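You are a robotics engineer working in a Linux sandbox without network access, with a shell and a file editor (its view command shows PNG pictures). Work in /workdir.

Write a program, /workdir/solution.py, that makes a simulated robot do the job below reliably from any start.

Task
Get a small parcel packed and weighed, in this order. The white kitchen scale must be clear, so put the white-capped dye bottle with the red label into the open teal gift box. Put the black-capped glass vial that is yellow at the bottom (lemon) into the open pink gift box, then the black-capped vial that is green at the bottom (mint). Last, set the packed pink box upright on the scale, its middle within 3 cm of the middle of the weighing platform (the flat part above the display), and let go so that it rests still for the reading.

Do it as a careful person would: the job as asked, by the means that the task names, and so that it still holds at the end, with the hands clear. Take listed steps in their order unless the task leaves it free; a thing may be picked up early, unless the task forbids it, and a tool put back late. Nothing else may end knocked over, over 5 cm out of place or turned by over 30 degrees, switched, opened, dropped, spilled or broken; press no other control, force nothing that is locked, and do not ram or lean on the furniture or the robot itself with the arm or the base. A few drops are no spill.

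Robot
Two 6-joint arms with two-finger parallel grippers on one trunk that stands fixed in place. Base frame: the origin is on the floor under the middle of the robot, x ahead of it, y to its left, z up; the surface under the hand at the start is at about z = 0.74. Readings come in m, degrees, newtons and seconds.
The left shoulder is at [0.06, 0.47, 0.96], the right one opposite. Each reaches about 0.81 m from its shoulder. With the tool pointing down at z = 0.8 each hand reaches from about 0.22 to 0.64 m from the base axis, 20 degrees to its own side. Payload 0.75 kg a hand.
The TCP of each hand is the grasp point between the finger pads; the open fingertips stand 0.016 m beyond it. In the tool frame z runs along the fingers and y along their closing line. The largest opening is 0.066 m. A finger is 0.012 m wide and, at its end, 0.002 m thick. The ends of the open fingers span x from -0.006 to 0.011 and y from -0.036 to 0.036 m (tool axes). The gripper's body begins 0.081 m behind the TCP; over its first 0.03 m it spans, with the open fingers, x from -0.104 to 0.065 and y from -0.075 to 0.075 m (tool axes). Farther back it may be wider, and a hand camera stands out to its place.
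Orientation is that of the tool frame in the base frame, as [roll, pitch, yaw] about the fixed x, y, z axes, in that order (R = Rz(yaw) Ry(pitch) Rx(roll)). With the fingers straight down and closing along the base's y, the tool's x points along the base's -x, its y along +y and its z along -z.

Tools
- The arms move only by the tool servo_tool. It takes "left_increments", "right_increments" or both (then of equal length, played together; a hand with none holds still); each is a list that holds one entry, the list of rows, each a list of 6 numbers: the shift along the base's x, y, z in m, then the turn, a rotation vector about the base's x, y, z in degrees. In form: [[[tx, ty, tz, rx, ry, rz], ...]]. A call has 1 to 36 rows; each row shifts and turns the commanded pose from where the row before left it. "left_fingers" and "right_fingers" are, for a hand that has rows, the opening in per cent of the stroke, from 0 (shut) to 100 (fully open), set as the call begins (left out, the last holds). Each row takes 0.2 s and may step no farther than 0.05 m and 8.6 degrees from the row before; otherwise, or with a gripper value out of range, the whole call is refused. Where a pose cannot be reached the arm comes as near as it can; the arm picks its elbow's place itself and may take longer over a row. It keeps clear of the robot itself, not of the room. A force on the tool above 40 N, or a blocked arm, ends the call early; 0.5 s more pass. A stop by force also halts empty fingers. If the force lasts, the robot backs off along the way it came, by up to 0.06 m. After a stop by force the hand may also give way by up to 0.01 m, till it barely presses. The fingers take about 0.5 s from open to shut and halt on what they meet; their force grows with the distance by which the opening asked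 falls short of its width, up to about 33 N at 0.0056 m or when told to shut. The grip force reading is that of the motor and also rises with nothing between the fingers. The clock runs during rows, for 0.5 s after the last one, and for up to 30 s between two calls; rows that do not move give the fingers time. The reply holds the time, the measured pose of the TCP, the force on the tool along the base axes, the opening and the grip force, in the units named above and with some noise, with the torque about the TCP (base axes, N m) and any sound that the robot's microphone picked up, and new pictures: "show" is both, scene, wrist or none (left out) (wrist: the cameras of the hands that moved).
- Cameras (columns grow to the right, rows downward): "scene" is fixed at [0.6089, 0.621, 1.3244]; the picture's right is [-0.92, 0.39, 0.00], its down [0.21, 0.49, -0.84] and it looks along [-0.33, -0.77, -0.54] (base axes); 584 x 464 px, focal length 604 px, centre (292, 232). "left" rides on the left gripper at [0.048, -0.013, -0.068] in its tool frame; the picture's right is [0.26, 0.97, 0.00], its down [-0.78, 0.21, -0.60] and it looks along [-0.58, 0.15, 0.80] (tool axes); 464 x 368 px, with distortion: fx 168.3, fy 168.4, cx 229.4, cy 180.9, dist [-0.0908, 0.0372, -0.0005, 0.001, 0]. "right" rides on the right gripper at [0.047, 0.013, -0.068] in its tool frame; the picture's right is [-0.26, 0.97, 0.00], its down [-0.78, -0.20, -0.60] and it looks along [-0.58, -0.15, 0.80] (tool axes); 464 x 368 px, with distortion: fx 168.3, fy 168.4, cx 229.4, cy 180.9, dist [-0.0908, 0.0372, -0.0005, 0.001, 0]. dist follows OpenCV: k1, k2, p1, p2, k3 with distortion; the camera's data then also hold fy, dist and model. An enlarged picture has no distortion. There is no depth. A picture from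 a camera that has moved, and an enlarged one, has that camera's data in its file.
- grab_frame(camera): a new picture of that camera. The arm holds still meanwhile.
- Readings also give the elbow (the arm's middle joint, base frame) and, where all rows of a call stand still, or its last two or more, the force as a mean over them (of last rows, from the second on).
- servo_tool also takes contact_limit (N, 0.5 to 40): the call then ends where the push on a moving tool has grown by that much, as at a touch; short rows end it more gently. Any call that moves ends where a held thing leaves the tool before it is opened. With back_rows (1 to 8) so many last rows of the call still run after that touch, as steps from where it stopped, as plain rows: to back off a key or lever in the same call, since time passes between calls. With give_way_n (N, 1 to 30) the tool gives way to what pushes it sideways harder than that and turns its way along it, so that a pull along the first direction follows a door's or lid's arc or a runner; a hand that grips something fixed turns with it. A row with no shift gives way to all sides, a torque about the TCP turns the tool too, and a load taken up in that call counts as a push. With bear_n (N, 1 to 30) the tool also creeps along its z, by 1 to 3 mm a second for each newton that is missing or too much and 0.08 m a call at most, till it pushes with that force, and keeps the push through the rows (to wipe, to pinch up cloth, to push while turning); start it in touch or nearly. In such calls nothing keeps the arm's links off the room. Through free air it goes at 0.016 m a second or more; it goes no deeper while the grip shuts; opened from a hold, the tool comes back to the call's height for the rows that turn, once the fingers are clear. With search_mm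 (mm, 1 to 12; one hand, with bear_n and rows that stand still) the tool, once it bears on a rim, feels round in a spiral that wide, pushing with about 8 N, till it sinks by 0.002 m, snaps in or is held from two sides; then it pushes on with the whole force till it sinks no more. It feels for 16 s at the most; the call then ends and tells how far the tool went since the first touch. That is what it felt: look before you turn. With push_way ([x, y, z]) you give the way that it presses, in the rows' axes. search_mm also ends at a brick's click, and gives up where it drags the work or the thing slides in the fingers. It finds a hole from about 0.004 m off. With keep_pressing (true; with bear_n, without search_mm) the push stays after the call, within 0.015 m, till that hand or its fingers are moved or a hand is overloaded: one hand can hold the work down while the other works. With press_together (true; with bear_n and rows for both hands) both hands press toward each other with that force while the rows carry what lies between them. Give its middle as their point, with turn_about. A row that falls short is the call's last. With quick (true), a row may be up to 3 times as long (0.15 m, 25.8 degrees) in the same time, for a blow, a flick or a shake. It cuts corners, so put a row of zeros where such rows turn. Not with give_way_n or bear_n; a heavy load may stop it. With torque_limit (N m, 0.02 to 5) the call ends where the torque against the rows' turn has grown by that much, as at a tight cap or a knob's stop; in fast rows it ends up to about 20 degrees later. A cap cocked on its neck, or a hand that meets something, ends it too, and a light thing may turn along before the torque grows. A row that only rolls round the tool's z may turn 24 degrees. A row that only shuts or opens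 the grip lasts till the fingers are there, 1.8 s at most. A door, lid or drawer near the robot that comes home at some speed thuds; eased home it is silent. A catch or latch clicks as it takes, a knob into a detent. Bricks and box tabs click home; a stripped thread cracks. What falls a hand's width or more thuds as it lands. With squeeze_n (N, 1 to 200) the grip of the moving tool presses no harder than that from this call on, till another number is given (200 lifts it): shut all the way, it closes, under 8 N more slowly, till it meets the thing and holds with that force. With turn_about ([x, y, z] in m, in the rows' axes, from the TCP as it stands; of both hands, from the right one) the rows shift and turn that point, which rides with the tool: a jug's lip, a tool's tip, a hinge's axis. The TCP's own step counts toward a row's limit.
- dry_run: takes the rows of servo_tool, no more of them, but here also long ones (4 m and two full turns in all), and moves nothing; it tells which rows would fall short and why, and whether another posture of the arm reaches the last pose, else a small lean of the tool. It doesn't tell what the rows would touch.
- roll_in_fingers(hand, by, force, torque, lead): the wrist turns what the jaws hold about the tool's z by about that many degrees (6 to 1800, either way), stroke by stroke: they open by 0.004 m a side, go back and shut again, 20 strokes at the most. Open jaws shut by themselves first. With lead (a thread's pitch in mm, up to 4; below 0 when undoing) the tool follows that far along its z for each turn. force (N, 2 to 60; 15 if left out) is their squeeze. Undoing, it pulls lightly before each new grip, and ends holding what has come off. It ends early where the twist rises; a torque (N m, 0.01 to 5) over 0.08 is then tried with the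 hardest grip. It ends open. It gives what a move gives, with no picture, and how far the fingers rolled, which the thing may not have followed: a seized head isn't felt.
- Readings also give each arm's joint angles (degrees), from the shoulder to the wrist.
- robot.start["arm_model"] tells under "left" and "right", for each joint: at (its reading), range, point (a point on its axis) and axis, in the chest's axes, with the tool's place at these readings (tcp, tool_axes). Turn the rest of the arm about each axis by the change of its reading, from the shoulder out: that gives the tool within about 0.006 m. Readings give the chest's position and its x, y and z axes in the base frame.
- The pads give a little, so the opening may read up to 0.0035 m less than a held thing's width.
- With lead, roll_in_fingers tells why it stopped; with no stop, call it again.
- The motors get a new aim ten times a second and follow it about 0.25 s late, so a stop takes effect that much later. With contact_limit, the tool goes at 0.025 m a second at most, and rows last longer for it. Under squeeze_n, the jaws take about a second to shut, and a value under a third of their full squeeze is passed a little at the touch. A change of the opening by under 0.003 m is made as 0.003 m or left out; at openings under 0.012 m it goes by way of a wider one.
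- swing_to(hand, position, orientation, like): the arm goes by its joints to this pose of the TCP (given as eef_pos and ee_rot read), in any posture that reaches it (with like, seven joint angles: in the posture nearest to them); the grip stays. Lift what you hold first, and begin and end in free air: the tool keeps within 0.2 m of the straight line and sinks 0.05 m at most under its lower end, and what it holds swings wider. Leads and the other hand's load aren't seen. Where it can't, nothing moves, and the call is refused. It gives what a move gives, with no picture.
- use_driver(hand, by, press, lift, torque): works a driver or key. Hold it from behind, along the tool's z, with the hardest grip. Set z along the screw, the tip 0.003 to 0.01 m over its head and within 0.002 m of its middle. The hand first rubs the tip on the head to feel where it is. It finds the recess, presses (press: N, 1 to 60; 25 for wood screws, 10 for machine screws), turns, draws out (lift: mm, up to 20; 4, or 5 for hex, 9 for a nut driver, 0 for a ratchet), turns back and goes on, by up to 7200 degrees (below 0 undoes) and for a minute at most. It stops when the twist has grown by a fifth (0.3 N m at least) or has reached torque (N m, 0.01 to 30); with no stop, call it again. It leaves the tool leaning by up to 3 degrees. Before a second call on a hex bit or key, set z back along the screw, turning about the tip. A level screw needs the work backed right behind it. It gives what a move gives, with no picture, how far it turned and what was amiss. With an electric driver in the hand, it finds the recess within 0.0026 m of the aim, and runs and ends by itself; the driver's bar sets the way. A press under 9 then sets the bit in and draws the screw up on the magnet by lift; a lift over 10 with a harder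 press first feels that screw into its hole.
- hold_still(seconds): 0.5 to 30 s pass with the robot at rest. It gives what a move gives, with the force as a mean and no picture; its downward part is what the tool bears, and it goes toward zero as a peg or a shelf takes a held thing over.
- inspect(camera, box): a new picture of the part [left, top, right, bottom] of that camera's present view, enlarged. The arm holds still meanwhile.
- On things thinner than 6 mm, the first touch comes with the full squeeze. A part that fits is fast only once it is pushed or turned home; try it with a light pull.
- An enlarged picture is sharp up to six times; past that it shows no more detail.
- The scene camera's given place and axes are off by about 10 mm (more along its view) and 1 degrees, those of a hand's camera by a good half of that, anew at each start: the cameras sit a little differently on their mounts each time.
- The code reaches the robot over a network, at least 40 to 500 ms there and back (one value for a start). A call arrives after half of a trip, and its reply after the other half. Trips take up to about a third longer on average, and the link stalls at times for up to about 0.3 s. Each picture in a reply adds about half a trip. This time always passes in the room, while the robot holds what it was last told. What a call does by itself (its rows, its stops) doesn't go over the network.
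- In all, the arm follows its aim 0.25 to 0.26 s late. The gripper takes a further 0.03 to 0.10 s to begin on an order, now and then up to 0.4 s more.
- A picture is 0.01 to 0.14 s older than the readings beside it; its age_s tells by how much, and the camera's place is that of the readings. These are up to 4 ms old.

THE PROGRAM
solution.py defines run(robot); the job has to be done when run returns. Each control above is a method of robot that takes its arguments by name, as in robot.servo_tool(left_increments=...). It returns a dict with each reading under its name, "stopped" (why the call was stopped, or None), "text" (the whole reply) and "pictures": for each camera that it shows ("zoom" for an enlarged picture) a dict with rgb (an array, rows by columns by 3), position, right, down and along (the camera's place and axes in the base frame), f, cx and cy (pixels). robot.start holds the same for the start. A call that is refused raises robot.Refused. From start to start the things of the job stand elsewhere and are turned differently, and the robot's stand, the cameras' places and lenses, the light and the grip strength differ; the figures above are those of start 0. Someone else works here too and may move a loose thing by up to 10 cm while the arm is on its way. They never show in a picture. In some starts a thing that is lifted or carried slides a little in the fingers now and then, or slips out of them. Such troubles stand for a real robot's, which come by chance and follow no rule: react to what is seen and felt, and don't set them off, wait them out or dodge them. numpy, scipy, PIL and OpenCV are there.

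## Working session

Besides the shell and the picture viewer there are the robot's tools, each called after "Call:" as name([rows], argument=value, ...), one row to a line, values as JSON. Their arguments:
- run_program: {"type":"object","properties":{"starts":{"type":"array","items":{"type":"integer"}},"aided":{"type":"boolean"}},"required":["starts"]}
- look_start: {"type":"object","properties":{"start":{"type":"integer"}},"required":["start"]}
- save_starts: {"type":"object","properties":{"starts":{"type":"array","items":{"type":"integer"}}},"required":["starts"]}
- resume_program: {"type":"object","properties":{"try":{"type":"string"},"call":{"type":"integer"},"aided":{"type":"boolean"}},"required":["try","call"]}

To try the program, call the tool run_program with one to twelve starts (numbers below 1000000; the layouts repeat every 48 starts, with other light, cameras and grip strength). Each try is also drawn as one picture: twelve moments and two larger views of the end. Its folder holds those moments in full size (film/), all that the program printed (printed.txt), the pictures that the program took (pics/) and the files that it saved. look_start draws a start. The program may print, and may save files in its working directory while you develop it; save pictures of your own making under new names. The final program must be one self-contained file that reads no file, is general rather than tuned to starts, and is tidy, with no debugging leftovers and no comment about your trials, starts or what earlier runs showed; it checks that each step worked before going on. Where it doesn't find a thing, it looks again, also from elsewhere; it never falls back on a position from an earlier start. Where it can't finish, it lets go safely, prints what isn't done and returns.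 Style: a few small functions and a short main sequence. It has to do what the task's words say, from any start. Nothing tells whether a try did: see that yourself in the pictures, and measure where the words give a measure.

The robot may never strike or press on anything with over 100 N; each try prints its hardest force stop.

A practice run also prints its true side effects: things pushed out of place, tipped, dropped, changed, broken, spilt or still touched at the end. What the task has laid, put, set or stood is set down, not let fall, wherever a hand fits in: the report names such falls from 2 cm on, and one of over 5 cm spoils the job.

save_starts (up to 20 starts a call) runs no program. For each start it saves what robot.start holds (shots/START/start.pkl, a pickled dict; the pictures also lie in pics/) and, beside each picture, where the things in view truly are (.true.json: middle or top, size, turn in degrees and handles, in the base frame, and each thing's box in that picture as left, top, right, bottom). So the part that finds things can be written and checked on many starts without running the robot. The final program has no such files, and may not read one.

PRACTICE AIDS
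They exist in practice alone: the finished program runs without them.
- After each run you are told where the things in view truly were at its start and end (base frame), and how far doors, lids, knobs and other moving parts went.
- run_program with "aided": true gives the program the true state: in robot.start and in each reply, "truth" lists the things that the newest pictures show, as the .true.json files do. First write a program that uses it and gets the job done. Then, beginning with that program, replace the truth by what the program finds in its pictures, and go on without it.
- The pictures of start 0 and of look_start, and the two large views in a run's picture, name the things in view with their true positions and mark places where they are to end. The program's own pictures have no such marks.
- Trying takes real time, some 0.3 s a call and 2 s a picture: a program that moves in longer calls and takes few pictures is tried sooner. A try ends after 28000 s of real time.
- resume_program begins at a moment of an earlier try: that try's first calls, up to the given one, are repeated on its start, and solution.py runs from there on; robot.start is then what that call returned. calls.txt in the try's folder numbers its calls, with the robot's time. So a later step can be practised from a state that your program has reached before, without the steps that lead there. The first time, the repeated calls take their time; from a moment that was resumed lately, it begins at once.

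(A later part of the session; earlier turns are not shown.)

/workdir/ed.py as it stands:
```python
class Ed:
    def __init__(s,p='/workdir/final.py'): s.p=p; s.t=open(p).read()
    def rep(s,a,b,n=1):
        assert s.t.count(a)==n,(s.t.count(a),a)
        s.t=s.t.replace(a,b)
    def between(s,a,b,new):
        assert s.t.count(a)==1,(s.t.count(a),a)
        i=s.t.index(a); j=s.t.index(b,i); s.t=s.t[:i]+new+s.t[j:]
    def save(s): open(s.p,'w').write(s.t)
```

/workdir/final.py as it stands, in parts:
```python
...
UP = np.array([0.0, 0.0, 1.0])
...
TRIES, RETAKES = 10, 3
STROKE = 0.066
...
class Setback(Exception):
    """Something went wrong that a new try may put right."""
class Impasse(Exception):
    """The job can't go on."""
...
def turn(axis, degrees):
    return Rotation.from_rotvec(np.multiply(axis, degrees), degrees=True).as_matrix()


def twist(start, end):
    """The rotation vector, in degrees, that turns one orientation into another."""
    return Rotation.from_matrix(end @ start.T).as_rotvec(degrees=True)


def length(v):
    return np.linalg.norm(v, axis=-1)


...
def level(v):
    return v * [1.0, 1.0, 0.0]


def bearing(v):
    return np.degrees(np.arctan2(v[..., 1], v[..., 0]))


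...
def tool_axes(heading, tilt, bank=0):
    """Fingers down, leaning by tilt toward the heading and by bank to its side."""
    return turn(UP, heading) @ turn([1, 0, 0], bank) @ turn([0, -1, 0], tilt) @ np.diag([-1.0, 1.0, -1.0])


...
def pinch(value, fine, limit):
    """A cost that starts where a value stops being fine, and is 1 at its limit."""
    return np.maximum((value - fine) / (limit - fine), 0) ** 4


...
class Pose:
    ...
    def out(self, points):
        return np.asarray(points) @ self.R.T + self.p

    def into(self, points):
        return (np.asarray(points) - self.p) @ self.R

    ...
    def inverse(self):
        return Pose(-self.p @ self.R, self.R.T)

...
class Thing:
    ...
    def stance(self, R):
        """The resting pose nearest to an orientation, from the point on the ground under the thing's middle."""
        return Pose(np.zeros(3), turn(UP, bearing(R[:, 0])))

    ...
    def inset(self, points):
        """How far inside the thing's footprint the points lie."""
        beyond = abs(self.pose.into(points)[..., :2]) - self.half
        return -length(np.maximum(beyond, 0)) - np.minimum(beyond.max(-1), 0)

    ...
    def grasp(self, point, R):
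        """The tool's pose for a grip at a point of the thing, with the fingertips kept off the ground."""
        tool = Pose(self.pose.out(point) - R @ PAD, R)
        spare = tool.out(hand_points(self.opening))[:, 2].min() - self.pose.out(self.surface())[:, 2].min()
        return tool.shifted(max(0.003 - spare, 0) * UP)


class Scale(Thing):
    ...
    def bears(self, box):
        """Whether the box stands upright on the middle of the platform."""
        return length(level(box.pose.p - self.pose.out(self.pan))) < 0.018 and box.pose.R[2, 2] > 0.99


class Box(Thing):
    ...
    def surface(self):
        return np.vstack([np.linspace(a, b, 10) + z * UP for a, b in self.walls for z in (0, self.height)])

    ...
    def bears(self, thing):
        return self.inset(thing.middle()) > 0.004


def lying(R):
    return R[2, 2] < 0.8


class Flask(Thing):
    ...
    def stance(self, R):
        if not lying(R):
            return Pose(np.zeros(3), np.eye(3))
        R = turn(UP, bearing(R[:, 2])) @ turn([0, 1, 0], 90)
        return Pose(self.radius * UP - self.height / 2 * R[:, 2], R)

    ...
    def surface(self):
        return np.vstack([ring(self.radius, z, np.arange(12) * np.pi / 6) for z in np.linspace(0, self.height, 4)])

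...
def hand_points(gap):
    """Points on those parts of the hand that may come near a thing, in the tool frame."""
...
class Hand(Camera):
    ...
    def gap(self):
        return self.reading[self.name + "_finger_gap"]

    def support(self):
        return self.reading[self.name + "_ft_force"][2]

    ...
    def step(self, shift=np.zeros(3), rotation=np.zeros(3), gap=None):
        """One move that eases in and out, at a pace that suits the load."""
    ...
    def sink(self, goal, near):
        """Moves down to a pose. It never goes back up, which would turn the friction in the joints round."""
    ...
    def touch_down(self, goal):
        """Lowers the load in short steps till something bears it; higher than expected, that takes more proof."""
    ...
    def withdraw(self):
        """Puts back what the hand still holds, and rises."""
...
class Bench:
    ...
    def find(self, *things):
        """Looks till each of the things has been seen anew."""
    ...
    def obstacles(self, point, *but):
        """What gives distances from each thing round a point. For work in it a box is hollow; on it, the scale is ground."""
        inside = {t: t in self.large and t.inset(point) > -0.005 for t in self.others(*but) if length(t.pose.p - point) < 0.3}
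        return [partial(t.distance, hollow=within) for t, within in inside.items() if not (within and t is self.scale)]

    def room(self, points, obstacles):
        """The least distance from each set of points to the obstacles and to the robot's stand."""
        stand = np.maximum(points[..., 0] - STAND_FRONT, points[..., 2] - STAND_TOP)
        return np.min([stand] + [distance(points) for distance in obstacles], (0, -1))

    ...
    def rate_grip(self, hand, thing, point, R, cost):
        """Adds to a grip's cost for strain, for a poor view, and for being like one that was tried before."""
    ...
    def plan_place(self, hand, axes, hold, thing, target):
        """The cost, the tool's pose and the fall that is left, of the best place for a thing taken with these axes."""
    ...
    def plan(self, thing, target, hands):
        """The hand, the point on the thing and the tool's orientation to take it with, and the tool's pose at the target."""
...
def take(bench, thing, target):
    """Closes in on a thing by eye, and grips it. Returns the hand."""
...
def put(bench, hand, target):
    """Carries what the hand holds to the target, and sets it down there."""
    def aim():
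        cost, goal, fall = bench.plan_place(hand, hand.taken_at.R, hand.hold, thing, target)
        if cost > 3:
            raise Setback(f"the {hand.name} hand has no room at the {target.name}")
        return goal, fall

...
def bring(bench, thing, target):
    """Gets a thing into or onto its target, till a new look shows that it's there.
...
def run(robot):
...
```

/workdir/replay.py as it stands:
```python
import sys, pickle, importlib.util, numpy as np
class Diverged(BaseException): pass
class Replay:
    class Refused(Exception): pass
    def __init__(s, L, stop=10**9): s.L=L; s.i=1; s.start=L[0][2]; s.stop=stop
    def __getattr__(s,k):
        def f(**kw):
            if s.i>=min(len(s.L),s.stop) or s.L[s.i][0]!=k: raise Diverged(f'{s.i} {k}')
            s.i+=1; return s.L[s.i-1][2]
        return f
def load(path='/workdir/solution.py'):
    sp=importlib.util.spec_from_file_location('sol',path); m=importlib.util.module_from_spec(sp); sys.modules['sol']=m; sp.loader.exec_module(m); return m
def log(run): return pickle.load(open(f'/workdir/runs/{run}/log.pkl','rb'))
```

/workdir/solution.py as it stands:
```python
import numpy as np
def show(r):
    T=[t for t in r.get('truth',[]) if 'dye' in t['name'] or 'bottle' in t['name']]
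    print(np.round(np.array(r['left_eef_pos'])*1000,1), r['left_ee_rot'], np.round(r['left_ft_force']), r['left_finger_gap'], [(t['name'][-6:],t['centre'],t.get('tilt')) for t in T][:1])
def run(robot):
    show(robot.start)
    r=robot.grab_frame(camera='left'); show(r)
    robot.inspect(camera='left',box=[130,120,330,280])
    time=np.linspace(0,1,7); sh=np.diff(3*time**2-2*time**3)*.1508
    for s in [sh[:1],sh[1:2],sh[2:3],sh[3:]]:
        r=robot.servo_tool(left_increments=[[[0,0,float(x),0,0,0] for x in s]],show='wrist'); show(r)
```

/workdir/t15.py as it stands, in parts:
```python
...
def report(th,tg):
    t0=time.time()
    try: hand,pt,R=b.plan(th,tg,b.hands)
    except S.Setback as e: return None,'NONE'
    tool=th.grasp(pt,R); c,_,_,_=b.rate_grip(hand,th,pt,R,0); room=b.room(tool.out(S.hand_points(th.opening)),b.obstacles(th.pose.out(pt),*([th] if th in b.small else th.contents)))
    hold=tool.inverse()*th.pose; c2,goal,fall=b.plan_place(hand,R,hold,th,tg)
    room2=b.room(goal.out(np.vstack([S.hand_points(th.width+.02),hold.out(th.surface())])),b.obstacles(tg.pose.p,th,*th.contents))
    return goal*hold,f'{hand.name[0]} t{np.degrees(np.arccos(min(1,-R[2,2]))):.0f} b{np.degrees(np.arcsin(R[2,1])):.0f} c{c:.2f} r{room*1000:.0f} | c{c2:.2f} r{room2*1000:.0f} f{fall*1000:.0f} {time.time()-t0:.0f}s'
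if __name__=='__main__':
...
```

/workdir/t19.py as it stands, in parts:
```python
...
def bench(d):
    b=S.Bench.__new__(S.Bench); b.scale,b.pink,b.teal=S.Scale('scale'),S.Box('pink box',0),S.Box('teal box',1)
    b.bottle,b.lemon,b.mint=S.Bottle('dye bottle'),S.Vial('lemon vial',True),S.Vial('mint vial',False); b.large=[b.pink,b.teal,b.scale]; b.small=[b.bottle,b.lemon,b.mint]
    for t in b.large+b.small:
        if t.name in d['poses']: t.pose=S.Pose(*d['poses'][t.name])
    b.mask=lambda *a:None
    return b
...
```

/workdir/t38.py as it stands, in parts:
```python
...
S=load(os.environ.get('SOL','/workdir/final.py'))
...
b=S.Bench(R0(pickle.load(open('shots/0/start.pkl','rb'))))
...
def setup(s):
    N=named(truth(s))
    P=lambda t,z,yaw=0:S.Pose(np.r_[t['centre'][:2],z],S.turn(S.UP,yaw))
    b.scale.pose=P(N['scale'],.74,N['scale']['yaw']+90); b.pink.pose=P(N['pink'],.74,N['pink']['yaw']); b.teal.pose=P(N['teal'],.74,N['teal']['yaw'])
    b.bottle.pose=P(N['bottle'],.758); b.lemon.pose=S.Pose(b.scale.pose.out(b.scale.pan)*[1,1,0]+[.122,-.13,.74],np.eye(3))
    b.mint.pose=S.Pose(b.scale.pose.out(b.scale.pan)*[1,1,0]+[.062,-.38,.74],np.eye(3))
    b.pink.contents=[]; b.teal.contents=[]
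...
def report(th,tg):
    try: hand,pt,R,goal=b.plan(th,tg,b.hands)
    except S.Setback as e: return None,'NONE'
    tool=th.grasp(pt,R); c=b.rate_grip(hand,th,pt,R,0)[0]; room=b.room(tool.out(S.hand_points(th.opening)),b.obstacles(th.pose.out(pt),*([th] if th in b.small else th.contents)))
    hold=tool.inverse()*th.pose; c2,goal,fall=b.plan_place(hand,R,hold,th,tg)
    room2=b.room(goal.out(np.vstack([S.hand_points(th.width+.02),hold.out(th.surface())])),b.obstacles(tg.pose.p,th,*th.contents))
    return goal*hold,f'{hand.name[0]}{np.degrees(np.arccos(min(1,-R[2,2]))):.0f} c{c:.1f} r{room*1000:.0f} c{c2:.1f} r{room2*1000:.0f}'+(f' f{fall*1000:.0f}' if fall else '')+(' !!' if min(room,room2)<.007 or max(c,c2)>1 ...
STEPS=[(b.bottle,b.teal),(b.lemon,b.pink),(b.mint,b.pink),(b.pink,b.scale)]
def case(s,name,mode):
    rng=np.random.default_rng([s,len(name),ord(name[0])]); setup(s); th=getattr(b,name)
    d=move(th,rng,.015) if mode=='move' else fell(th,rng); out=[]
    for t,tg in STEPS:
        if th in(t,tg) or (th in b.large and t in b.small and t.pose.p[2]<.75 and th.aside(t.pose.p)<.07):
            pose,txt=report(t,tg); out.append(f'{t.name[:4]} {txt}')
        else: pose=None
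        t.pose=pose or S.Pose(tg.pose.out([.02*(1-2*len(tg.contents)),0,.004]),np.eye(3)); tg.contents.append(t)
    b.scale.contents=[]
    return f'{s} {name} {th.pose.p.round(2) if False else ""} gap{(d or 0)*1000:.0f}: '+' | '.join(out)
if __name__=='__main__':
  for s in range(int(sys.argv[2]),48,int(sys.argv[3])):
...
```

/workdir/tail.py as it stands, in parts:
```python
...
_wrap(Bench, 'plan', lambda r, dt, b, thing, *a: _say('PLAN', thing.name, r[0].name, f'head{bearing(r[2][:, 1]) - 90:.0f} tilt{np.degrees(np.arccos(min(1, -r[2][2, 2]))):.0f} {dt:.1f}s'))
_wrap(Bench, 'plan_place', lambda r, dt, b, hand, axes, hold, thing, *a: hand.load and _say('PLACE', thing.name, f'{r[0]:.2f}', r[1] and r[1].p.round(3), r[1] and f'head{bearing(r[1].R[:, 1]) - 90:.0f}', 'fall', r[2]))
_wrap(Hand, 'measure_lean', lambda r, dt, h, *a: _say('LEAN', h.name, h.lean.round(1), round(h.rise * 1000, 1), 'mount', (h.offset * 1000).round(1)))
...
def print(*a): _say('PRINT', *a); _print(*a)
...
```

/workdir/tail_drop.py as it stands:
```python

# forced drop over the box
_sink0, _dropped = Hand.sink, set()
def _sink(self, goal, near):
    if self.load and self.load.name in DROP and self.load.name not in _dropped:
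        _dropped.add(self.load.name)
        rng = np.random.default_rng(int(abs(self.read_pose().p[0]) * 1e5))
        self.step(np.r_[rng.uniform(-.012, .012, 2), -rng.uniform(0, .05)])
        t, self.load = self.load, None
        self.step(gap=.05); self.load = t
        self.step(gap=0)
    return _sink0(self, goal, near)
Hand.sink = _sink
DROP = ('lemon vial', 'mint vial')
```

Call:
resume_program(try="runs/018_start85", call=36, aided=true)

```text
start 85: the program crashed; ended at 46 s after 1 calls; force stops 0; side effects: none; picture: runs/019_start85/film.png
truly, at the start (base frame, m): red dye bottle middle [0.358, 0.15, 0.792], turned -90.0 degrees; gift box middle [0.533, 0.172, 0.788], turned 93.0 degrees; lemon scent vial middle [0.48, 0.02, 0.768], turned -90.0 degrees; gift box middle [0.269, -0.086, 0.788], turned 32.0 degrees; mint scent vial middle [0.42, -0.23, 0.768], turned -90.0 degrees; kitchen scale pan top [0.358, 0.15, 0.758], turned -90.0 degrees; red dye lid middle [0.358, 0.15, 0.833], turned to -0.0 degrees (shut 0.0, open 165.0); bottle cap middle [0.358, 0.15, 0.823], turned -90.0 degrees; measuring jug middle [0.515, -0.525, 0.812], turned -90.0 degrees; kitchen scale tare button middle [0.254, 0.095, 0.759], slid to -0.0 (shut 0.0, open 0.002); kitchen scale middle [0.34, 0.15, 0.749], turned -90.0 degrees; spare cup middle [0.515, -0.36, 0.763], turned -90.0 degrees; lamp head middle [0.754, -0.53, 1.025], turned to 0.2 degrees (shut 0.0, open 45.0); vial cap middle [0.42, -0.23, 0.793], turned -90.0 degrees; vial cap middle [0.48, 0.02, 0.793], turned -90.0 degrees; spare cup middle [0.53, -0.26, 0.763], turned -90.0 degrees
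truly, at the end (base frame, m): red dye bottle middle [0.521, 0.173, 0.778], turned -51.0 degrees; gift box middle [0.533, 0.172, 0.788], turned 93.0 degrees; lemon scent vial middle [0.48, 0.02, 0.768], turned -90.0 degrees; gift box middle [0.269, -0.086, 0.788], turned 32.0 degrees; mint scent vial middle [0.42, -0.23, 0.768], turned -90.0 degrees; red dye lid middle [0.521, 0.173, 0.819], turned to -0.0 degrees (shut 0.0, open 165.0); bottle cap middle [0.521, 0.173, 0.809], turned -51.0 degrees; vial cap middle [0.48, 0.02, 0.793], turned -90.0 degrees; kitchen scale middle [0.34, 0.15, 0.749], turned -90.0 degrees; kitchen scale tare button middle [0.254, 0.095, 0.759], slid to -0.0 (shut 0.0, open 0.002); glass mixing bowl middle [0.785, 0.335, 0.783], turned -90.0 degrees; mould lid middle [0.732, -0.061, 0.774], turned to -0.0 degrees (shut 0.0, open 172.0); bath bomb mould middle [0.742, -0.07, 0.752], turned -40.0 degrees; stir stick middle [0.59, -0.14, 0.741], turned 70.0 degrees; vial cap middle [0.42, -0.23, 0.793], turned -90.0 degrees; whisk middle [0.755, 0.483, 0.767], turned 0.0 degrees
truly, parts that move: red dye lid turns from 0 (shut) to 165 (open) degrees: -0 at the start, -0 to 0.1 on the way, -0 at the end; kitchen scale tare button slides from 0 (shut) to 2 (open) mm: -0 at the start, -0 to -0 on the way, -0 at the end; lamp head turns from 0 (shut) to 45 (open) degrees: 0.2 at the start, 0.2 to 0.2 on the way, 0.2 at the end; mould lid turns from 0 (shut) to 172 (open) degrees: -0 at the start, -0 to -0 on the way, -0 at the end
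[519.4 173.8 815.2] [179.8, 13.9, 171.8] [-4.  3.  5.] 0.04 [('bottle', [0.521, 0.173, 0.778], 0)]
Traceback (most recent call last):
  File "solution.py", line 7, in run
    r=robot.grab_frame(camera='left'); show(r)
                                       ~~~~^^^
  File "solution.py", line 4, in show
    print(np.round(np.array(r['left_eef_pos'])*1000,1), r['left_ee_rot'], np.round(r['left_ft_force']), r['left_finger_gap'], [(t['name'][-6:],t['centre'],t.get('tilt')) for t in T][:1])
                            ~^^^^^^^^^^^^^^^^
KeyError: 'left_eef_pos'
```

```bash
cd /workdir && sed -i "s/    r=robot.grab_frame(camera='left'); show(r)/    r=robot.grab_frame(camera='left')/" solution.py
```

```text
(no output)
```

Call:
resume_program(try="runs/018_start85", call=36, aided=true)

```text
start 85: the program ran to its end; ended at 50 s after 6 calls; force stops 0; side effects: none; picture: runs/020_start85/film.png
truly, at the start (base frame, m): red dye bottle middle [0.358, 0.15, 0.792], turned -90.0 degrees; gift box middle [0.533, 0.172, 0.788], turned 93.0 degrees; lemon scent vial middle [0.48, 0.02, 0.768], turned -90.0 degrees; gift box middle [0.269, -0.086, 0.788], turned 32.0 degrees; mint scent vial middle [0.42, -0.23, 0.768], turned -90.0 degrees; kitchen scale pan top [0.358, 0.15, 0.758], turned -90.0 degrees; red dye lid middle [0.358, 0.15, 0.833], turned to -0.0 degrees (shut 0.0, open 165.0); bottle cap middle [0.358, 0.15, 0.823], turned -90.0 degrees; measuring jug middle [0.515, -0.525, 0.812], turned -90.0 degrees; kitchen scale tare button middle [0.254, 0.095, 0.759], slid to -0.0 (shut 0.0, open 0.002); kitchen scale middle [0.34, 0.15, 0.749], turned -90.0 degrees; spare cup middle [0.515, -0.36, 0.763], turned -90.0 degrees; lamp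 head middle [0.754, -0.53, 1.025], turned to 0.2 degrees (shut 0.0, open 45.0); vial cap middle [0.42, -0.23, 0.793], turned -90.0 degrees; vial cap middle [0.48, 0.02, 0.793], turned -90.0 degrees; spare cup middle [0.53, -0.26, 0.763], turned -90.0 degrees
truly, at the end (base frame, m): red dye bottle middle [0.507, 0.153, 0.778], turned -52.0 degrees; gift box middle [0.533, 0.172, 0.788], turned 93.0 degrees; lemon scent vial middle [0.48, 0.02, 0.768], turned -90.0 degrees; gift box middle [0.269, -0.086, 0.788], turned 32.0 degrees; mint scent vial middle [0.42, -0.23, 0.768], turned -90.0 degrees; red dye lid middle [0.506, 0.152, 0.819], turned to -0.0 degrees (shut 0.0, open 165.0); bottle cap middle [0.507, 0.153, 0.809], turned -52.0 degrees; vial cap middle [0.48, 0.02, 0.793], turned -90.0 degrees; kitchen scale middle [0.34, 0.15, 0.749], turned -90.0 degrees; vial cap middle [0.42, -0.23, 0.793], turned -90.0 degrees; glass mixing bowl middle [0.785, 0.335, 0.783], turned -90.0 degrees; mould lid middle [0.732, -0.061, 0.774], turned to -0.0 degrees (shut 0.0, open 172.0); bath bomb mould middle [0.742, -0.07, 0.752], turned -40.0 degrees; stir stick middle [0.59, -0.14, 0.741], turned 70.0 degrees; measuring jug middle [0.515, -0.525, 0.812], turned -90.0 degrees; spare cup middle [0.515, -0.36, 0.763], turned -90.0 degrees
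truly, parts that move: red dye lid turns from 0 (shut) to 165 (open) degrees: -0 at the start, -0 to 0.1 on the way, -0 at the end; kitchen scale tare button slides from 0 (shut) to 2 (open) mm: -0 at the start, -0 to -0 on the way, -0 at the end; lamp head turns from 0 (shut) to 45 (open) degrees: 0.2 at the start, 0.2 to 0.2 on the way, 0.2 at the end; mould lid turns from 0 (shut) to 172 (open) degrees: -0 at the start, -0 to -0 on the way, -0 at the end
[519.4 173.8 815.2] [179.8, 13.9, 171.8] [-4.  3.  5.] 0.04 [('bottle', [0.521, 0.173, 0.778], 0)]
[516.5 176.4 814.3] [179.2, 12.9, 171.8] [ 1. -0. -2.] 0.04 [('bottle', [0.521, 0.173, 0.778], 0)]
[512.4 179.3 826.1] [178.3, 11.3, 171.6] [-2.  1. -9.] 0.04 [('bottle', [0.519, 0.17, 0.779], 4)]
[514.1 178.1 862.6] [178.3, 11.4, 171.7] [-2.  2. -8.] 0.04 [('bottle', [0.507, 0.149, 0.779], 6)]
[517.1 175.7 937.9] [178.3, 11.3, 171.7] [ -2.   2. -10.] 0.04 [('bottle', [0.507, 0.153, 0.778], 0)]
```

```bash
cd /workdir && ls runs/020_start85/pics && python - <<'E'
import cv2,glob,numpy as np
fs=sorted(glob.glob('runs/020_start85/pics/*.png'))
ims=[cv2.resize(cv2.imread(f),(464,368)) for f in fs][-6:]
while len(ims)<6: ims.append(ims[0]*0)
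cv2.imwrite('v/w.png',np.vstack([np.hstack(ims[:3]),np.hstack(ims[3:])])); print(fs[-6:])
E
```

```text
047_left.json
047_left.png
048_zoom.json
048_zoom.png
049_left.json
049_left.png
050_left.json
050_left.png
051_left.json
051_left.png
052_left.json
052_left.png
['runs/020_start85/pics/047_left.png', 'runs/020_start85/pics/048_zoom.png', 'runs/020_start85/pics/049_left.png', 'runs/020_start85/pics/050_left.png', 'runs/020_start85/pics/051_left.png', 'runs/020_start85/pics/052_left.png']
```

View /workdir/v/w.png

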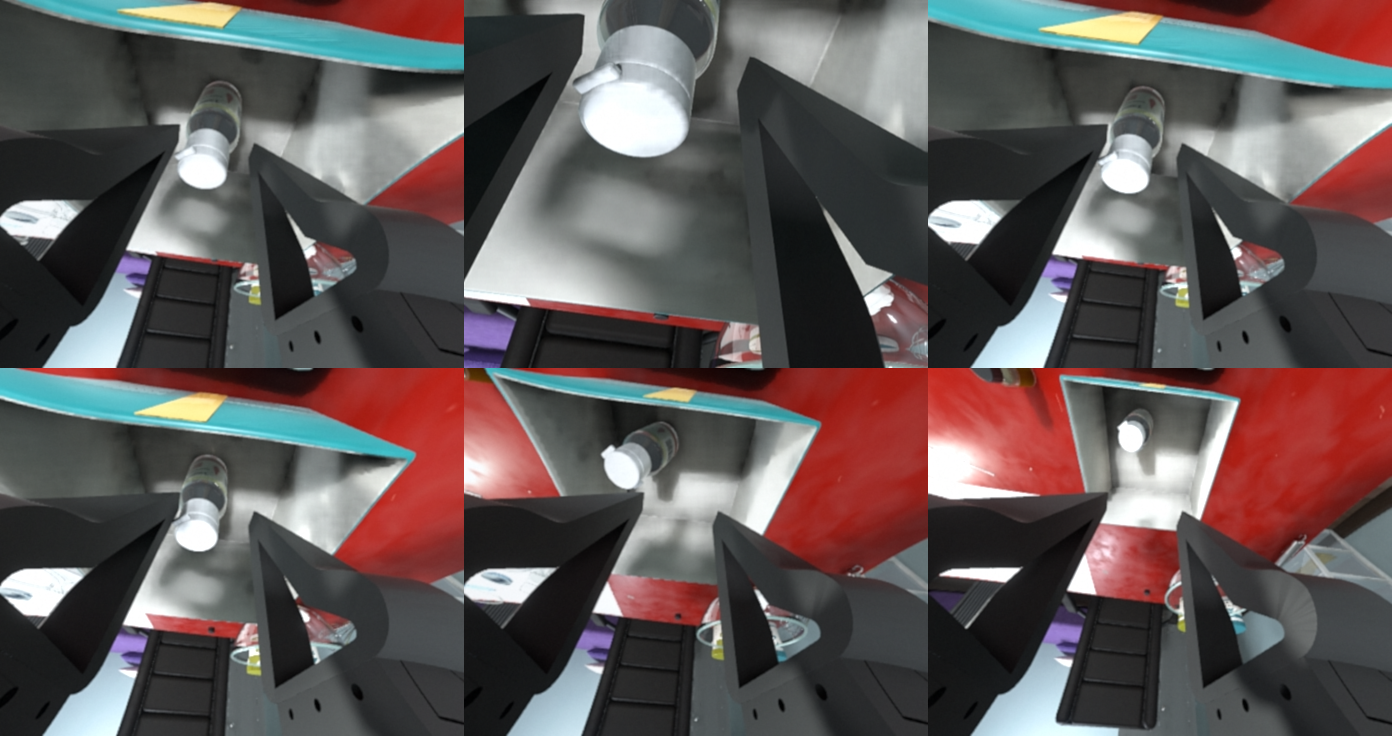

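```bash
cd /workdir && cp final.py final_v5a.py && python - <<'E'
from ed import Ed
e=Ed()
e.rep('''        self.load.fallen, self.load = False, None
        self.step(gap=min(self.gap() + 0.018, STROKE))
''','''        thing, self.load = self.load, None
        thing.fallen = False
        self.step(gap=thing.opening)
''')
e.rep("hand_points(thing.width + 0.02)","hand_points(thing.opening)")
e.rep('''        """How far the points are from the thing, below zero within it; or, if it's hollow, from its walls."""
        aside, above = self.aside(points), self.pose.into(points)[..., 2] - self.height
        aside = abs(aside) if hollow else aside
''','''        """How far the points are from the thing or, if it's hollow, from its walls; below zero within them."""
        aside, above = self.aside(points), self.pose.into(points)[..., 2] - self.height
        if hollow:  # steeper near a wall, which is thinner than the hand's points are apart
            aside = np.minimum(abs(aside), 3 * abs(aside) - 0.012)
''')
e.save()
E
cat > t43.py <<'E'
import sys
from t38 import *
def rep2(th,tg):
    try: hand,pt,R,goal=b.plan(th,tg,b.hands)
    except S.Setback as e: return None,'NONE'
    tool=th.grasp(pt,R); c=b.rate_grip(hand,th,pt,R,0)[0]; room=b.room(tool.out(S.hand_points(th.opening)),b.obstacles(th.pose.out(pt),*([th] if th in b.small else th.contents)))
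    hold=tool.inverse()*th.pose; c2,goal,fall=b.plan_place(hand,R,hold,th,tg)
    room2=b.room(goal.out(np.vstack([S.hand_points(th.opening),hold.out(th.surface())])),b.obstacles(tg.pose.p,th,*th.contents))
    return goal*hold,f'{hand.name[0]}{np.degrees(np.arccos(min(1,-R[2,2]))):.0f} c{c:.1f} r{room*1000:.0f} c{c2:.1f} r{room2*1000:.0f}'+(f' f{fall*1000:.0f}' if fall else '')+(' !!' if min(room,room2)<.007 or max(c,c2)>1.0 else '')
if __name__=='__main__':
  for s in range(int(sys.argv[1]),48,int(sys.argv[2])):
    setup(s); out=[]
    for t,tg in STEPS:
        pose,txt=rep2(t,tg); out.append(f'{t.name[:4]} {txt}')
        t.pose=pose or S.Pose(tg.pose.out([.02*(1-2*len(tg.contents)),0,.004]),np.eye(3)); tg.contents.append(t)
    b.scale.contents=[]
    print(s,' | '.join(out),flush=True)
E
(python t43.py 0 2 > a.txt & python t43.py 1 2 > b.txt; wait); sort -n a.txt b.txt | grep '!!\|NONE'; echo; sort -n a.txt b.txt | head -8
```

```text
10 dye  l40 c0.7 r116 c1.3 r11 !! | lemo l24 c0.8 r7 c0.2 r13 | mint r0 c0.0 r51 c0.2 r15 | pink l16 c0.1 r17 c0.1 r69
16 dye  l20 c0.0 r68 c0.3 r16 | lemo r36 c1.4 r7 c1.2 r7 !! | mint r0 c0.1 r19 c0.1 r19 | pink l32 c0.3 r17 c0.2 r40
20 dye  l4 c0.0 r73 c0.1 r21 | lemo l28 c0.0 r28 c1.1 r9 !! | mint r0 c0.0 r26 c0.2 r13 | pink l28 c0.2 r17 c0.2 r25
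36 dye  l40 c0.7 r85 c1.7 r9 !! | lemo l20 c0.2 r20 c0.1 r18 | mint r8 c0.0 r85 c0.1 r20 | pink l8 c0.1 r17 c0.1 r72

0 dye  l20 c0.1 r86 c0.1 r18 | lemo l28 c0.0 r27 c0.8 r9 | mint r4 c0.1 r17 c0.2 r13 | pink l20 c0.2 r17 c0.1 r70
1 dye  l4 c0.0 r85 c0.1 r20 | lemo l36 c0.2 r50 c0.7 r8 | mint r16 c0.1 r22 c0.2 r14 | pink l28 c0.1 r17 c0.2 r53
2 dye  l0 c0.0 r72 c0.1 r21 | lemo l24 c0.0 r58 c0.4 r13 | mint r0 c0.0 r29 c0.3 r12 | pink l32 c0.3 r17 c0.2 r26
3 dye  l8 c0.0 r70 c0.1 r20 | lemo l20 c0.2 r18 c0.2 r19 | mint r8 c0.0 r72 c0.1 r19 | pink l8 c0.1 r17 c0.0 r47
4 dye  l8 c0.0 r98 c0.1 r20 | lemo l28 c0.0 r50 c0.6 r9 | mint r4 c0.0 r23 c0.2 r13 | pink l32 c0.2 r17 c0.2 r48
5 dye  l8 c0.0 r95 c0.0 r21 | lemo l28 c0.0 r44 c0.5 r10 | mint r0 c0.0 r24 c0.2 r15 | pink l28 c0.1 r17 c0.2 r44
6 dye  l16 c0.0 r83 c0.1 r17 | lemo l20 c0.2 r26 c0.1 r18 | mint r16 c0.0 r74 c0.3 r15 | pink l16 c0.1 r17 c0.1 r69
7 dye  l4 c0.0 r69 c0.1 r19 | lemo r20 c0.1 r39 c0.3 r18 | mint r8 c0.2 r19 c0.1 r20 | pink r32 c0.4 r17 c0.2 r30
```

```bash
cd /workdir && python - <<'E'
from ed import Ed
e=Ed()
e.rep('''        """By the cap if it stands, else across the body."""
        if lying(self.pose.R):
            point, along = 0.42 * self.height * UP, bearing(self.pose.R[:, 2])
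            yield from ([(point, tool_axes(along + back + skew, tilt, bank), pinch(abs(skew), 0, 40) + pinch(abs(bank), 0, 22))
                         for skew in range(-30, 31, 10) for bank in range(-18, 19, 6)] for back in (0, 180) for tilt in range(-24, 41, 8))
''','''        """By the cap if it stands, else across the body; with the very fingertips where the hand can't get deeper."""
        if lying(self.pose.R):
            middle, along = 0.42 * self.height * UP, bearing(self.pose.R[:, 2])
            points = [(middle, 0), (middle + 0.005 * UP @ self.pose.R, 0.4)]
            yield from ([(point, tool_axes(along + back + skew, tilt, bank), cost + pinch(abs(skew), 0, 40) + pinch(abs(bank), 0, 22))
                         for point, cost in points for skew in range(-30, 31, 10) for bank in range(-18, 19, 6)]
                        for back in (0, 180) for tilt in range(-24, 41, 8))
''')
e.rep('''            if self.support() > 16:
                raise Setback(f"something is in the way of the {self.name} hand")
''','''            if self.support() > 16:
                if self.pose().p[2] > goal.p[2] + 0.006:
                    raise Setback(f"something is in the way of the {self.name} hand")
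                return
''')
e.save()
E
cat > t44.py <<'E'
import sys,time
from t43 import *
rng=np.random.default_rng(int(sys.argv[1]))
for s in range(int(sys.argv[1]),48,2):
    setup(s); th=b.lemon
    b.bottle.pose=S.Pose(b.teal.pose.out([0,0,.004]),np.eye(3))
    while 1:
        st=th.stance(S.turn(S.UP,rng.uniform(0,360))@S.turn([0,1,0],90)); g=b.pink.pose.out([*rng.uniform(-.05,.05,2),.004]); th.pose=S.Pose(g+st.p,st.R)
        if b.pink.inset(th.pose.out(th.surface())).min()>.002: break
    t0=time.time(); txt=rep2(th,b.pink)[1]
    print(s,(b.pink.pose.into(th.middle())[:2]*1000).round(),round(S.bearing(b.pink.pose.R.T@th.pose.R[:,2])),txt,f'{time.time()-t0:.0f}s',flush=True)
E
(python t44.py 0 > a.txt & python t44.py 1 > b.txt; wait); sort -n a.txt b.txt
```

```text
0 [23.  4.] 145 r8 c1.8 r0 c0.3 r14 f8 !! 7s
1 [-19.  -8.] 78 r14 c1.5 r2 c0.3 r14 f8 !! 5s
2 [ -8. -47.] 6 r16 c2.2 r-1 c0.3 r13 f8 !! 6s
3 [-9.  5.] -54 r0 c1.3 r2 c0.3 r12 f8 !! 7s
4 [17. 15.] 14 r0 c1.3 r2 c0.3 r17 f15 !! 7s
5 [25.  4.] -38 r0 c1.3 r2 c0.3 r17 f15 !! 7s
6 [19. 15.] 142 NONE 1s
7 [ 29. -20.] 24 NONE 1s
8 [  3. -19.] 147 NONE 1s
9 [-24.  25.] -68 l20 c1.9 r3 c0.8 r11 f15 !! 8s
10 [  7. -18.] 33 r14 c1.7 r0 c0.2 r14 f8 !! 7s
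11 [-1. 48.] 172 NONE 1s
12 [-16. -11.] 77 NONE 1s
13 [22.  4.] -148 r0 c1.6 r2 c0.4 r12 f8 !! 7s
14 [-27.  12.] -48 NONE 1s
15 [-38.  12.] 64 NONE 1s
16 [-35.  -5.] 123 NONE 1s
17 [ 3. -4.] 36 r0 c1.9 r0 c0.4 r16 f15 !! 7s
18 [-20.  17.] -56 NONE 1s
19 [14. 35.] -142 NONE 1s
20 [ 44. -13.] -90 NONE 1s
21 [-24.  34.] -46 NONE 1s
22 [-4. 26.] -11 NONE 1s
23 [ 1. 25.] -68 r10 c2.2 r-0 c0.3 r13 f8 !! 5s
24 [ 3. 29.] -166 NONE 1s
25 [32. 18.] -106 NONE 1s
26 [23. 21.] -53 NONE 1s
27 [-31.  30.] -178 NONE 1s
28 [ -2. -27.] 10 NONE 1s
29 [14. 31.] -14 NONE 1s
30 [23. 11.] -38 NONE 1s
31 [-8.  9.] -28 r8 c1.5 r3 c0.3 r14 f8 !! 7s
32 [-7. 47.] -176 NONE 1s
33 [17. 42.] 157 NONE 1s
34 [-24. -26.] -54 NONE 1s
35 [ 27. -29.] -33 NONE 1s
36 [9. 5.] -165 r0 c1.7 r0 c0.4 r16 f15 !! 7s
37 [-44.  33.] -93 NONE 1s
38 [  6. -21.] 127 r8 c1.8 r0 c0.3 r14 f8 !! 7s
39 [-12. -18.] 77 r10 c1.9 r-0 c0.3 r13 f8 !! 9s
40 [32. 13.] -43 NONE 1s
41 [-32. -10.] -6 r20 c1.5 r2 c0.2 r17 f8 !! 5s
42 [-13.   5.] -107 r0 c1.8 r0 c0.4 r17 f15 !! 8s
43 [-24.  -8.] 91 NONE 1s
44 [-8. 33.] 2 NONE 1s
45 [ 13. -12.] 122 NONE 1s
46 [-23.  20.] -171 r10 c2.3 r-2 c0.3 r14 f8 !! 6s
47 [15. -7.] 11 r10 c1.8 r-0 c0.3 r14 f8 !! 6s
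```

```bash
cd /workdir && awk -F'[][]' '$2>=54 && $2<=96' runs/017_start77/dev.txt | grep -v ' fit \|search' | cut -c1-150; echo;  awk -F'[][]' '$2>=70 && $2<=86' runs/013_start32/dev.txt | grep -v ' fit \|search' | cut -c1-150
```

```text
[54]   mv l [0. 0. 0.] 0d 0.0 -> [482.4  23.4 791.9] F [-12.  13.   5.] gap 0.0189 t65 
[54] GRIP lemon vial 0.0189 [1.4 0.4 7.2]
[54] PLACE lemon vial 0.29 [ 0.274 -0.076  0.803] head-86 fall 0
[55]   mv l [  0.    0.  173.4] 0d  -> [481.3  22.2 935.1] F [ 1. -1. -8.] gap 0.0169 t68 
[56]   mv l [-211.6  -38.6    2.2] 50d  -> [366.   -1.3 945.8] F [ 1. -1. -0.] gap 0.0 t71 stopped in row 9 (left hand): the held thing left the tool;
[56] PRINT Trying again: the lemon vial has slipped out
[57] SPOT left pink box m0.98 s0.61 [ 0.281 -0.087  0.734] [ 3.  7. -6.]
[66] SPOT left lemon vial None
[67] SPOT scene pink box m0.93 s1.00 [ 0.282 -0.078  0.732] [ 4. 18. -7.]
[72] SPOT scene lemon vial m0.95 s1.00 [0.385 0.025 0.753] LYING [10. 14.  1.]
[72] PLAN lemon vial left head-39 tilt10 12.0s
[73]   mv l [33.  35.1 -8.5] 29d  -> [397.8  32.6 943.4] F [-16.  19.  -5.] gap 0.0 t93 
[74]   mv l [0. 0. 0.] 0d 66.66666666666666 -> [398.1  32.7 943.3] F [-1. -0.  4.] gap 0.0444 t94 
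[75] SPOT left pink box m0.91 s0.54 [ 0.282 -0.085  0.732] [ 3.  9. -7.]
[76] SPOT left lemon vial m0.97 s1.00 [0.378 0.025 0.752] LYING [ 2. 13.  2.]
[76] PLAN lemon vial left head-48 tilt14 12.1s
[77]   mv l [-37.9   2.5  -6. ] 12d  -> [364.6  36.8 940.4] F [ 3. -2.  4.] gap 0.0444 t108 
[78]   mv l [  -4.4   -1.6 -111.1] 6d  -> [359.3  35.3 831.6] F [ 3. -3.  5.] gap 0.0444 t110 
[79] SPOT left lemon vial m0.94 s1.00 [0.378 0.022 0.751] LYING [ 2. 10.  1.]
[80]   mv l [  0.9  -3.2 -38.2] 1d  -> [359.8  32.  793.2] F [ 3. -2.  4.] gap 0.0444 t111 
[81] SPOT left lemon vial m0.97 s1.00 [0.378 0.02  0.749] LYING [ 2.  9. -1.]
[82]   mv l [  0.1  -1.7 -31.5] 0d  -> [358.8  32.7 759.7] F [-5.  8.  5.] gap 0.0444 t112 
[83] TRUTH moved lemon vial [0.35, 0.026, 0.75] -> [0.353, 0.025, 0.751] [0.736, 0.766] 90
[83]   mv l [0. 0. 0.] 0d 0.0 -> [358.4  31.5 758.8] F [-14.  18.   4.] gap 0.0187 t113 
[83] GRIP lemon vial 0.0187 [ 0.4  1.3 12.5]
[83] PLACE lemon vial 0.49 [ 0.274 -0.077  0.79 ] head-90 fall 0.015
[84]   mv l [  0.    0.  206.5] 6d  -> [357.   29.8 939.1] F [ 5. -6. -7.] gap 0.0187 t119 
[85]   mv l [-83.  -52.4  -1.8] 47d  -> [276.6 -21.2 942.3] F [ 11. -20.   0.] gap 0.0187 t122 
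[86] SPOT left pink box m0.96 s0.72 [ 0.28  -0.085  0.733] [ 2.  8. -7.]
[86] PLACE lemon vial 0.47 [ 0.272 -0.078  0.791] head-90 fall 0.015
[87]   mv l [ -4.5 -56.5  -5. ] 2d  -> [270.7 -76.5 954.6] F [-9. 20. -4.] gap 0.0187 t126 
[88] SPOT left pink box m1.00 s0.52 [ 0.282 -0.085  0.736] [ 4.  9. -3.]
[88] PLACE lemon vial 0.42 [ 0.274 -0.077  0.794] head-90 fall 0.015
[89]   mv l [   3.2   -0.9 -160.9] 2d  -> [272.5 -79.3 798.4] F [ 0. -1.  5.] gap 0.0187 t131 
[90]   mv l [ 1.4  1.9 -6.7] 0d  -> [272.4 -78.5 792.4] F [ 1. -4.  6.] gap 0.0187 t132 
[91] TRUTH moved lemon vial [0.271, -0.087, 0.787] -> [0.271, -0.092, 0.754] [0.74, 0.768] 91
[91]   mv l [0. 0. 0.] 0d 55.606060606060595 -> [273.3 -76.6 790.3] F [-6. 12.  3.] gap 0.0365 t133 
[92]   mv l [  0.   0. 175.] 0d  -> [274.4 -77.4 937.2] F [-0. -1. -8.] gap 0.0365 t135 
[93]   mv l [-0.5 53.   0.1] 3d  -> [273.9 -29.4 948.8] F [  8. -19.   0.] gap 0.0365 t136 
[94] SPOT left pink box m1.00 s0.82 [ 0.28  -0.083  0.734] [ 3.  9. -6.]
[95] SPOT left lemon vial m0.86 s0.77 [ 0.274 -0.108  0.75 ] LYING [ 3. 13. -4.]
[95] PLAN mint vial right head60 tilt16 1.8s
[96]   mv l [-73.9 429.4  48.5] 92d  -> [ 202.4  402.3 1016.9] F [ 7. -6.  2.] gap 0.0365 t143 

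[70]   mv r [ 0.2 -3.2 -8.6] 0d  -> [450.9  18.4 832. ] F [3. 6. 6.] gap 0.044 t113 
[71] SPOT right lemon vial m0.99 s1.00 [0.472 0.016 0.751] LYING [-0.  1.  1.]
[72]   mv r [ -3.    0.3 -36.1] 0d  -> [449.2  16.6 795.1] F [4. 5. 5.] gap 0.044 t115 
[73] SPOT right lemon vial m0.93 s1.00 [0.472 0.015 0.751] LYING [-1.  1.  0.]
[74]   mv r [ -1.6   1.8 -29.1] 0d  -> [447.3  17.2 765.4] F [2. 1. 6.] gap 0.044 t117 
[75]   mv r [0. 0. 0.] 0d 0.0 -> [447.7  17.3 764.9] F [ -6. -10.   5.] gap 0.0195 t118 
[75] GRIP lemon vial 0.0195 [ 5.8 -0.4 14.6]
[75] PLACE lemon vial 0.16 [ 0.334 -0.111  0.792] head30 fall 0.008
[76]   mv r [  0.   0. 202.] 0d  -> [446.3  19.9 935. ] F [ -3.  -3. -10.] gap 0.0195 t123 
[77]   mv r [-112.6 -130.8    3.9] 33d  -> [ 335.5 -107.9  958. ] F [12. 17. -1.] gap 0.0195 t126 
[78] SPOT right pink box m1.00 s0.68 [ 0.318 -0.104  0.741] [3. 2. 1.]
[78] PLACE lemon vial 0.14 [ 0.313 -0.106  0.785] head30 fall 0.008
[79]   mv r [-22.9   1.6 -19.1] 2d  -> [ 311.9 -109.   940.3] F [13. 17.  1.] gap 0.0195 t129 
[80] SPOT right pink box m1.00 s0.64 [ 0.317 -0.103  0.741] [2. 1. 2.]
[80] PLACE lemon vial 0.13 [ 0.312 -0.106  0.785] head30 fall 0.008
[81]   mv r [  -0.4    3.  -154.2] 1d  -> [ 312.6 -106.4  803. ] F [3. 4. 5.] gap 0.0195 t134 
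[82]   mv r [ -1.1   0.4 -16.9] 2d  -> [ 308.2 -110.6  782.4] F [-10. -14.   2.] gap 0.0195 t135 
[83]   mv r [3.3 4.6 0. ] 0d  -> [ 311.  -105.6  781.6] F [-10. -15.   3.] gap 0.0195 t136 
[84] TRUTH moved lemon vial [0.304, -0.112, 0.771] -> [0.301, -0.116, 0.754] [0.74, 0.768] 91
[84]   mv r [0. 0. 0.] 0d 56.81818181818181 -> [ 311.3 -105.6  781.5] F [-4. -6. -0.] gap 0.0376 t138 
[85]   mv r [  0.    0.  185.4] 0d  -> [ 310.7 -102.7  948.5] F [ -1.  -1. -10.] gap 0.0376 t141 
[86] SPOT right pink box m1.00 s0.75 [ 0.317 -0.103  0.742] [2. 1. 2.]
```

```bash
cd /workdir && python - <<'E'
from ed import Ed
e=Ed()
e.rep('''        """The cost, the tool's pose and the fall that is left, of the best place for a thing taken with these axes."""''',
'''        """The cost and the tool's pose of the best place for a thing taken with these axes."""''')
e.rep('''        if lying(axes @ hold.R):
            ways = [(tool_axes(heading, tilt), fall) for heading in range(-150, 151, 15) for tilt in range(0, 41, 10)
                    for fall in (0, 0.008, 0.015, 0.025, 0.035)]
        best, here = (np.inf, None, 0), hand.pose().p
        for R, fall in ways:
            p = spots + fall * UP - level(R @ thing.middle(hold)) - (held @ R.T)[:, 2].min() * UP
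            cost = costs + pinch(length(twist(axes, R)), 0, 200) + (fall / 0.032) ** 2 + 0.5 * np.minimum(length(level(p - here)), 0.05)
''','''        if lying(axes @ hold.R):  # held that low, it may leave the hand room only till a little short of the floor
            ways = [(tool_axes(heading, tilt), short) for heading in range(-150, 151, 15) for tilt in range(0, 41, 10)
                    for short in (0, 0.008, 0.015, 0.025, 0.035)]
        best, here = (np.inf, None), hand.pose().p
        for R, short in ways:
            p = spots + short * UP - level(R @ thing.middle(hold)) - (held @ R.T)[:, 2].min() * UP
            cost = costs + pinch(length(twist(axes, R)), 0, 200) + (short / 0.032) ** 2 + 0.5 * np.minimum(length(level(p - here)), 0.05)
''')
e.rep("best = (cost.min(), Pose(p[cost.argmin()], R), fall)","best = (cost.min(), Pose(p[cost.argmin()], R))")
e.rep("more, goal, _ = self.plan_place","more, goal = self.plan_place")
e.rep("cost, goal, fall = bench.plan_place","cost, goal = bench.plan_place")
e.rep("        return goal, fall\n","        return goal\n")
e.rep("goal, fall = aim()","goal = aim()",2)
e.rep('''    if fall:
        hand.sink(goal, 0.003)
    else:
        hand.touch_down(goal)
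''','''    hand.touch_down(goal)
''')
e.between('def bring(','def run(','''def bring(bench, thing, target):
    """Gets a thing into or onto its target, till a new look shows that it's there.

    One that has fallen there is taken up again and set down, if the hand can get at it.
    """
    retakes = 0
    for attempt in range(TRIES):
        try:
            if attempt:
                bench.active.withdraw()
                bench.find(target, thing)
                if target.bears(thing):
                    if not thing.fallen or retakes == RETAKES or attempt == TRIES - 1:
                        return target.contents.append(thing)
                    retakes += 1
            put(bench, take(bench, thing, target), target)
        except Setback as setback:
            print(f"Trying again: {setback}")
    raise Impasse(f"the {thing.name} doesn't get to the {target.name}")


''')
e.rep('''            bring(bench, *steps[0])
            steps.pop(0)
''','''            bring(bench, *steps[0])
            thing, target = steps.pop(0)
            if thing.fallen:
                print(f"The {thing.name} fell into its place at the {target.name}, and couldn't be set down anew.")
''')
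e.save()
E
sed -i "s/, 'fall', r\[2\]))/))/" tail.py && sed -i 's/c2,goal,fall=b.plan_place(hand,R,hold,th,tg)/c2,goal=b.plan_place(hand,R,hold,th,tg); fall=0/; s/th.width+.02/th.opening/' t38.py t43.py && cat final.py tail.py tail_drop.py > solution.py && python -m py_compile solution.py && echo ok
```

```text
ok
```

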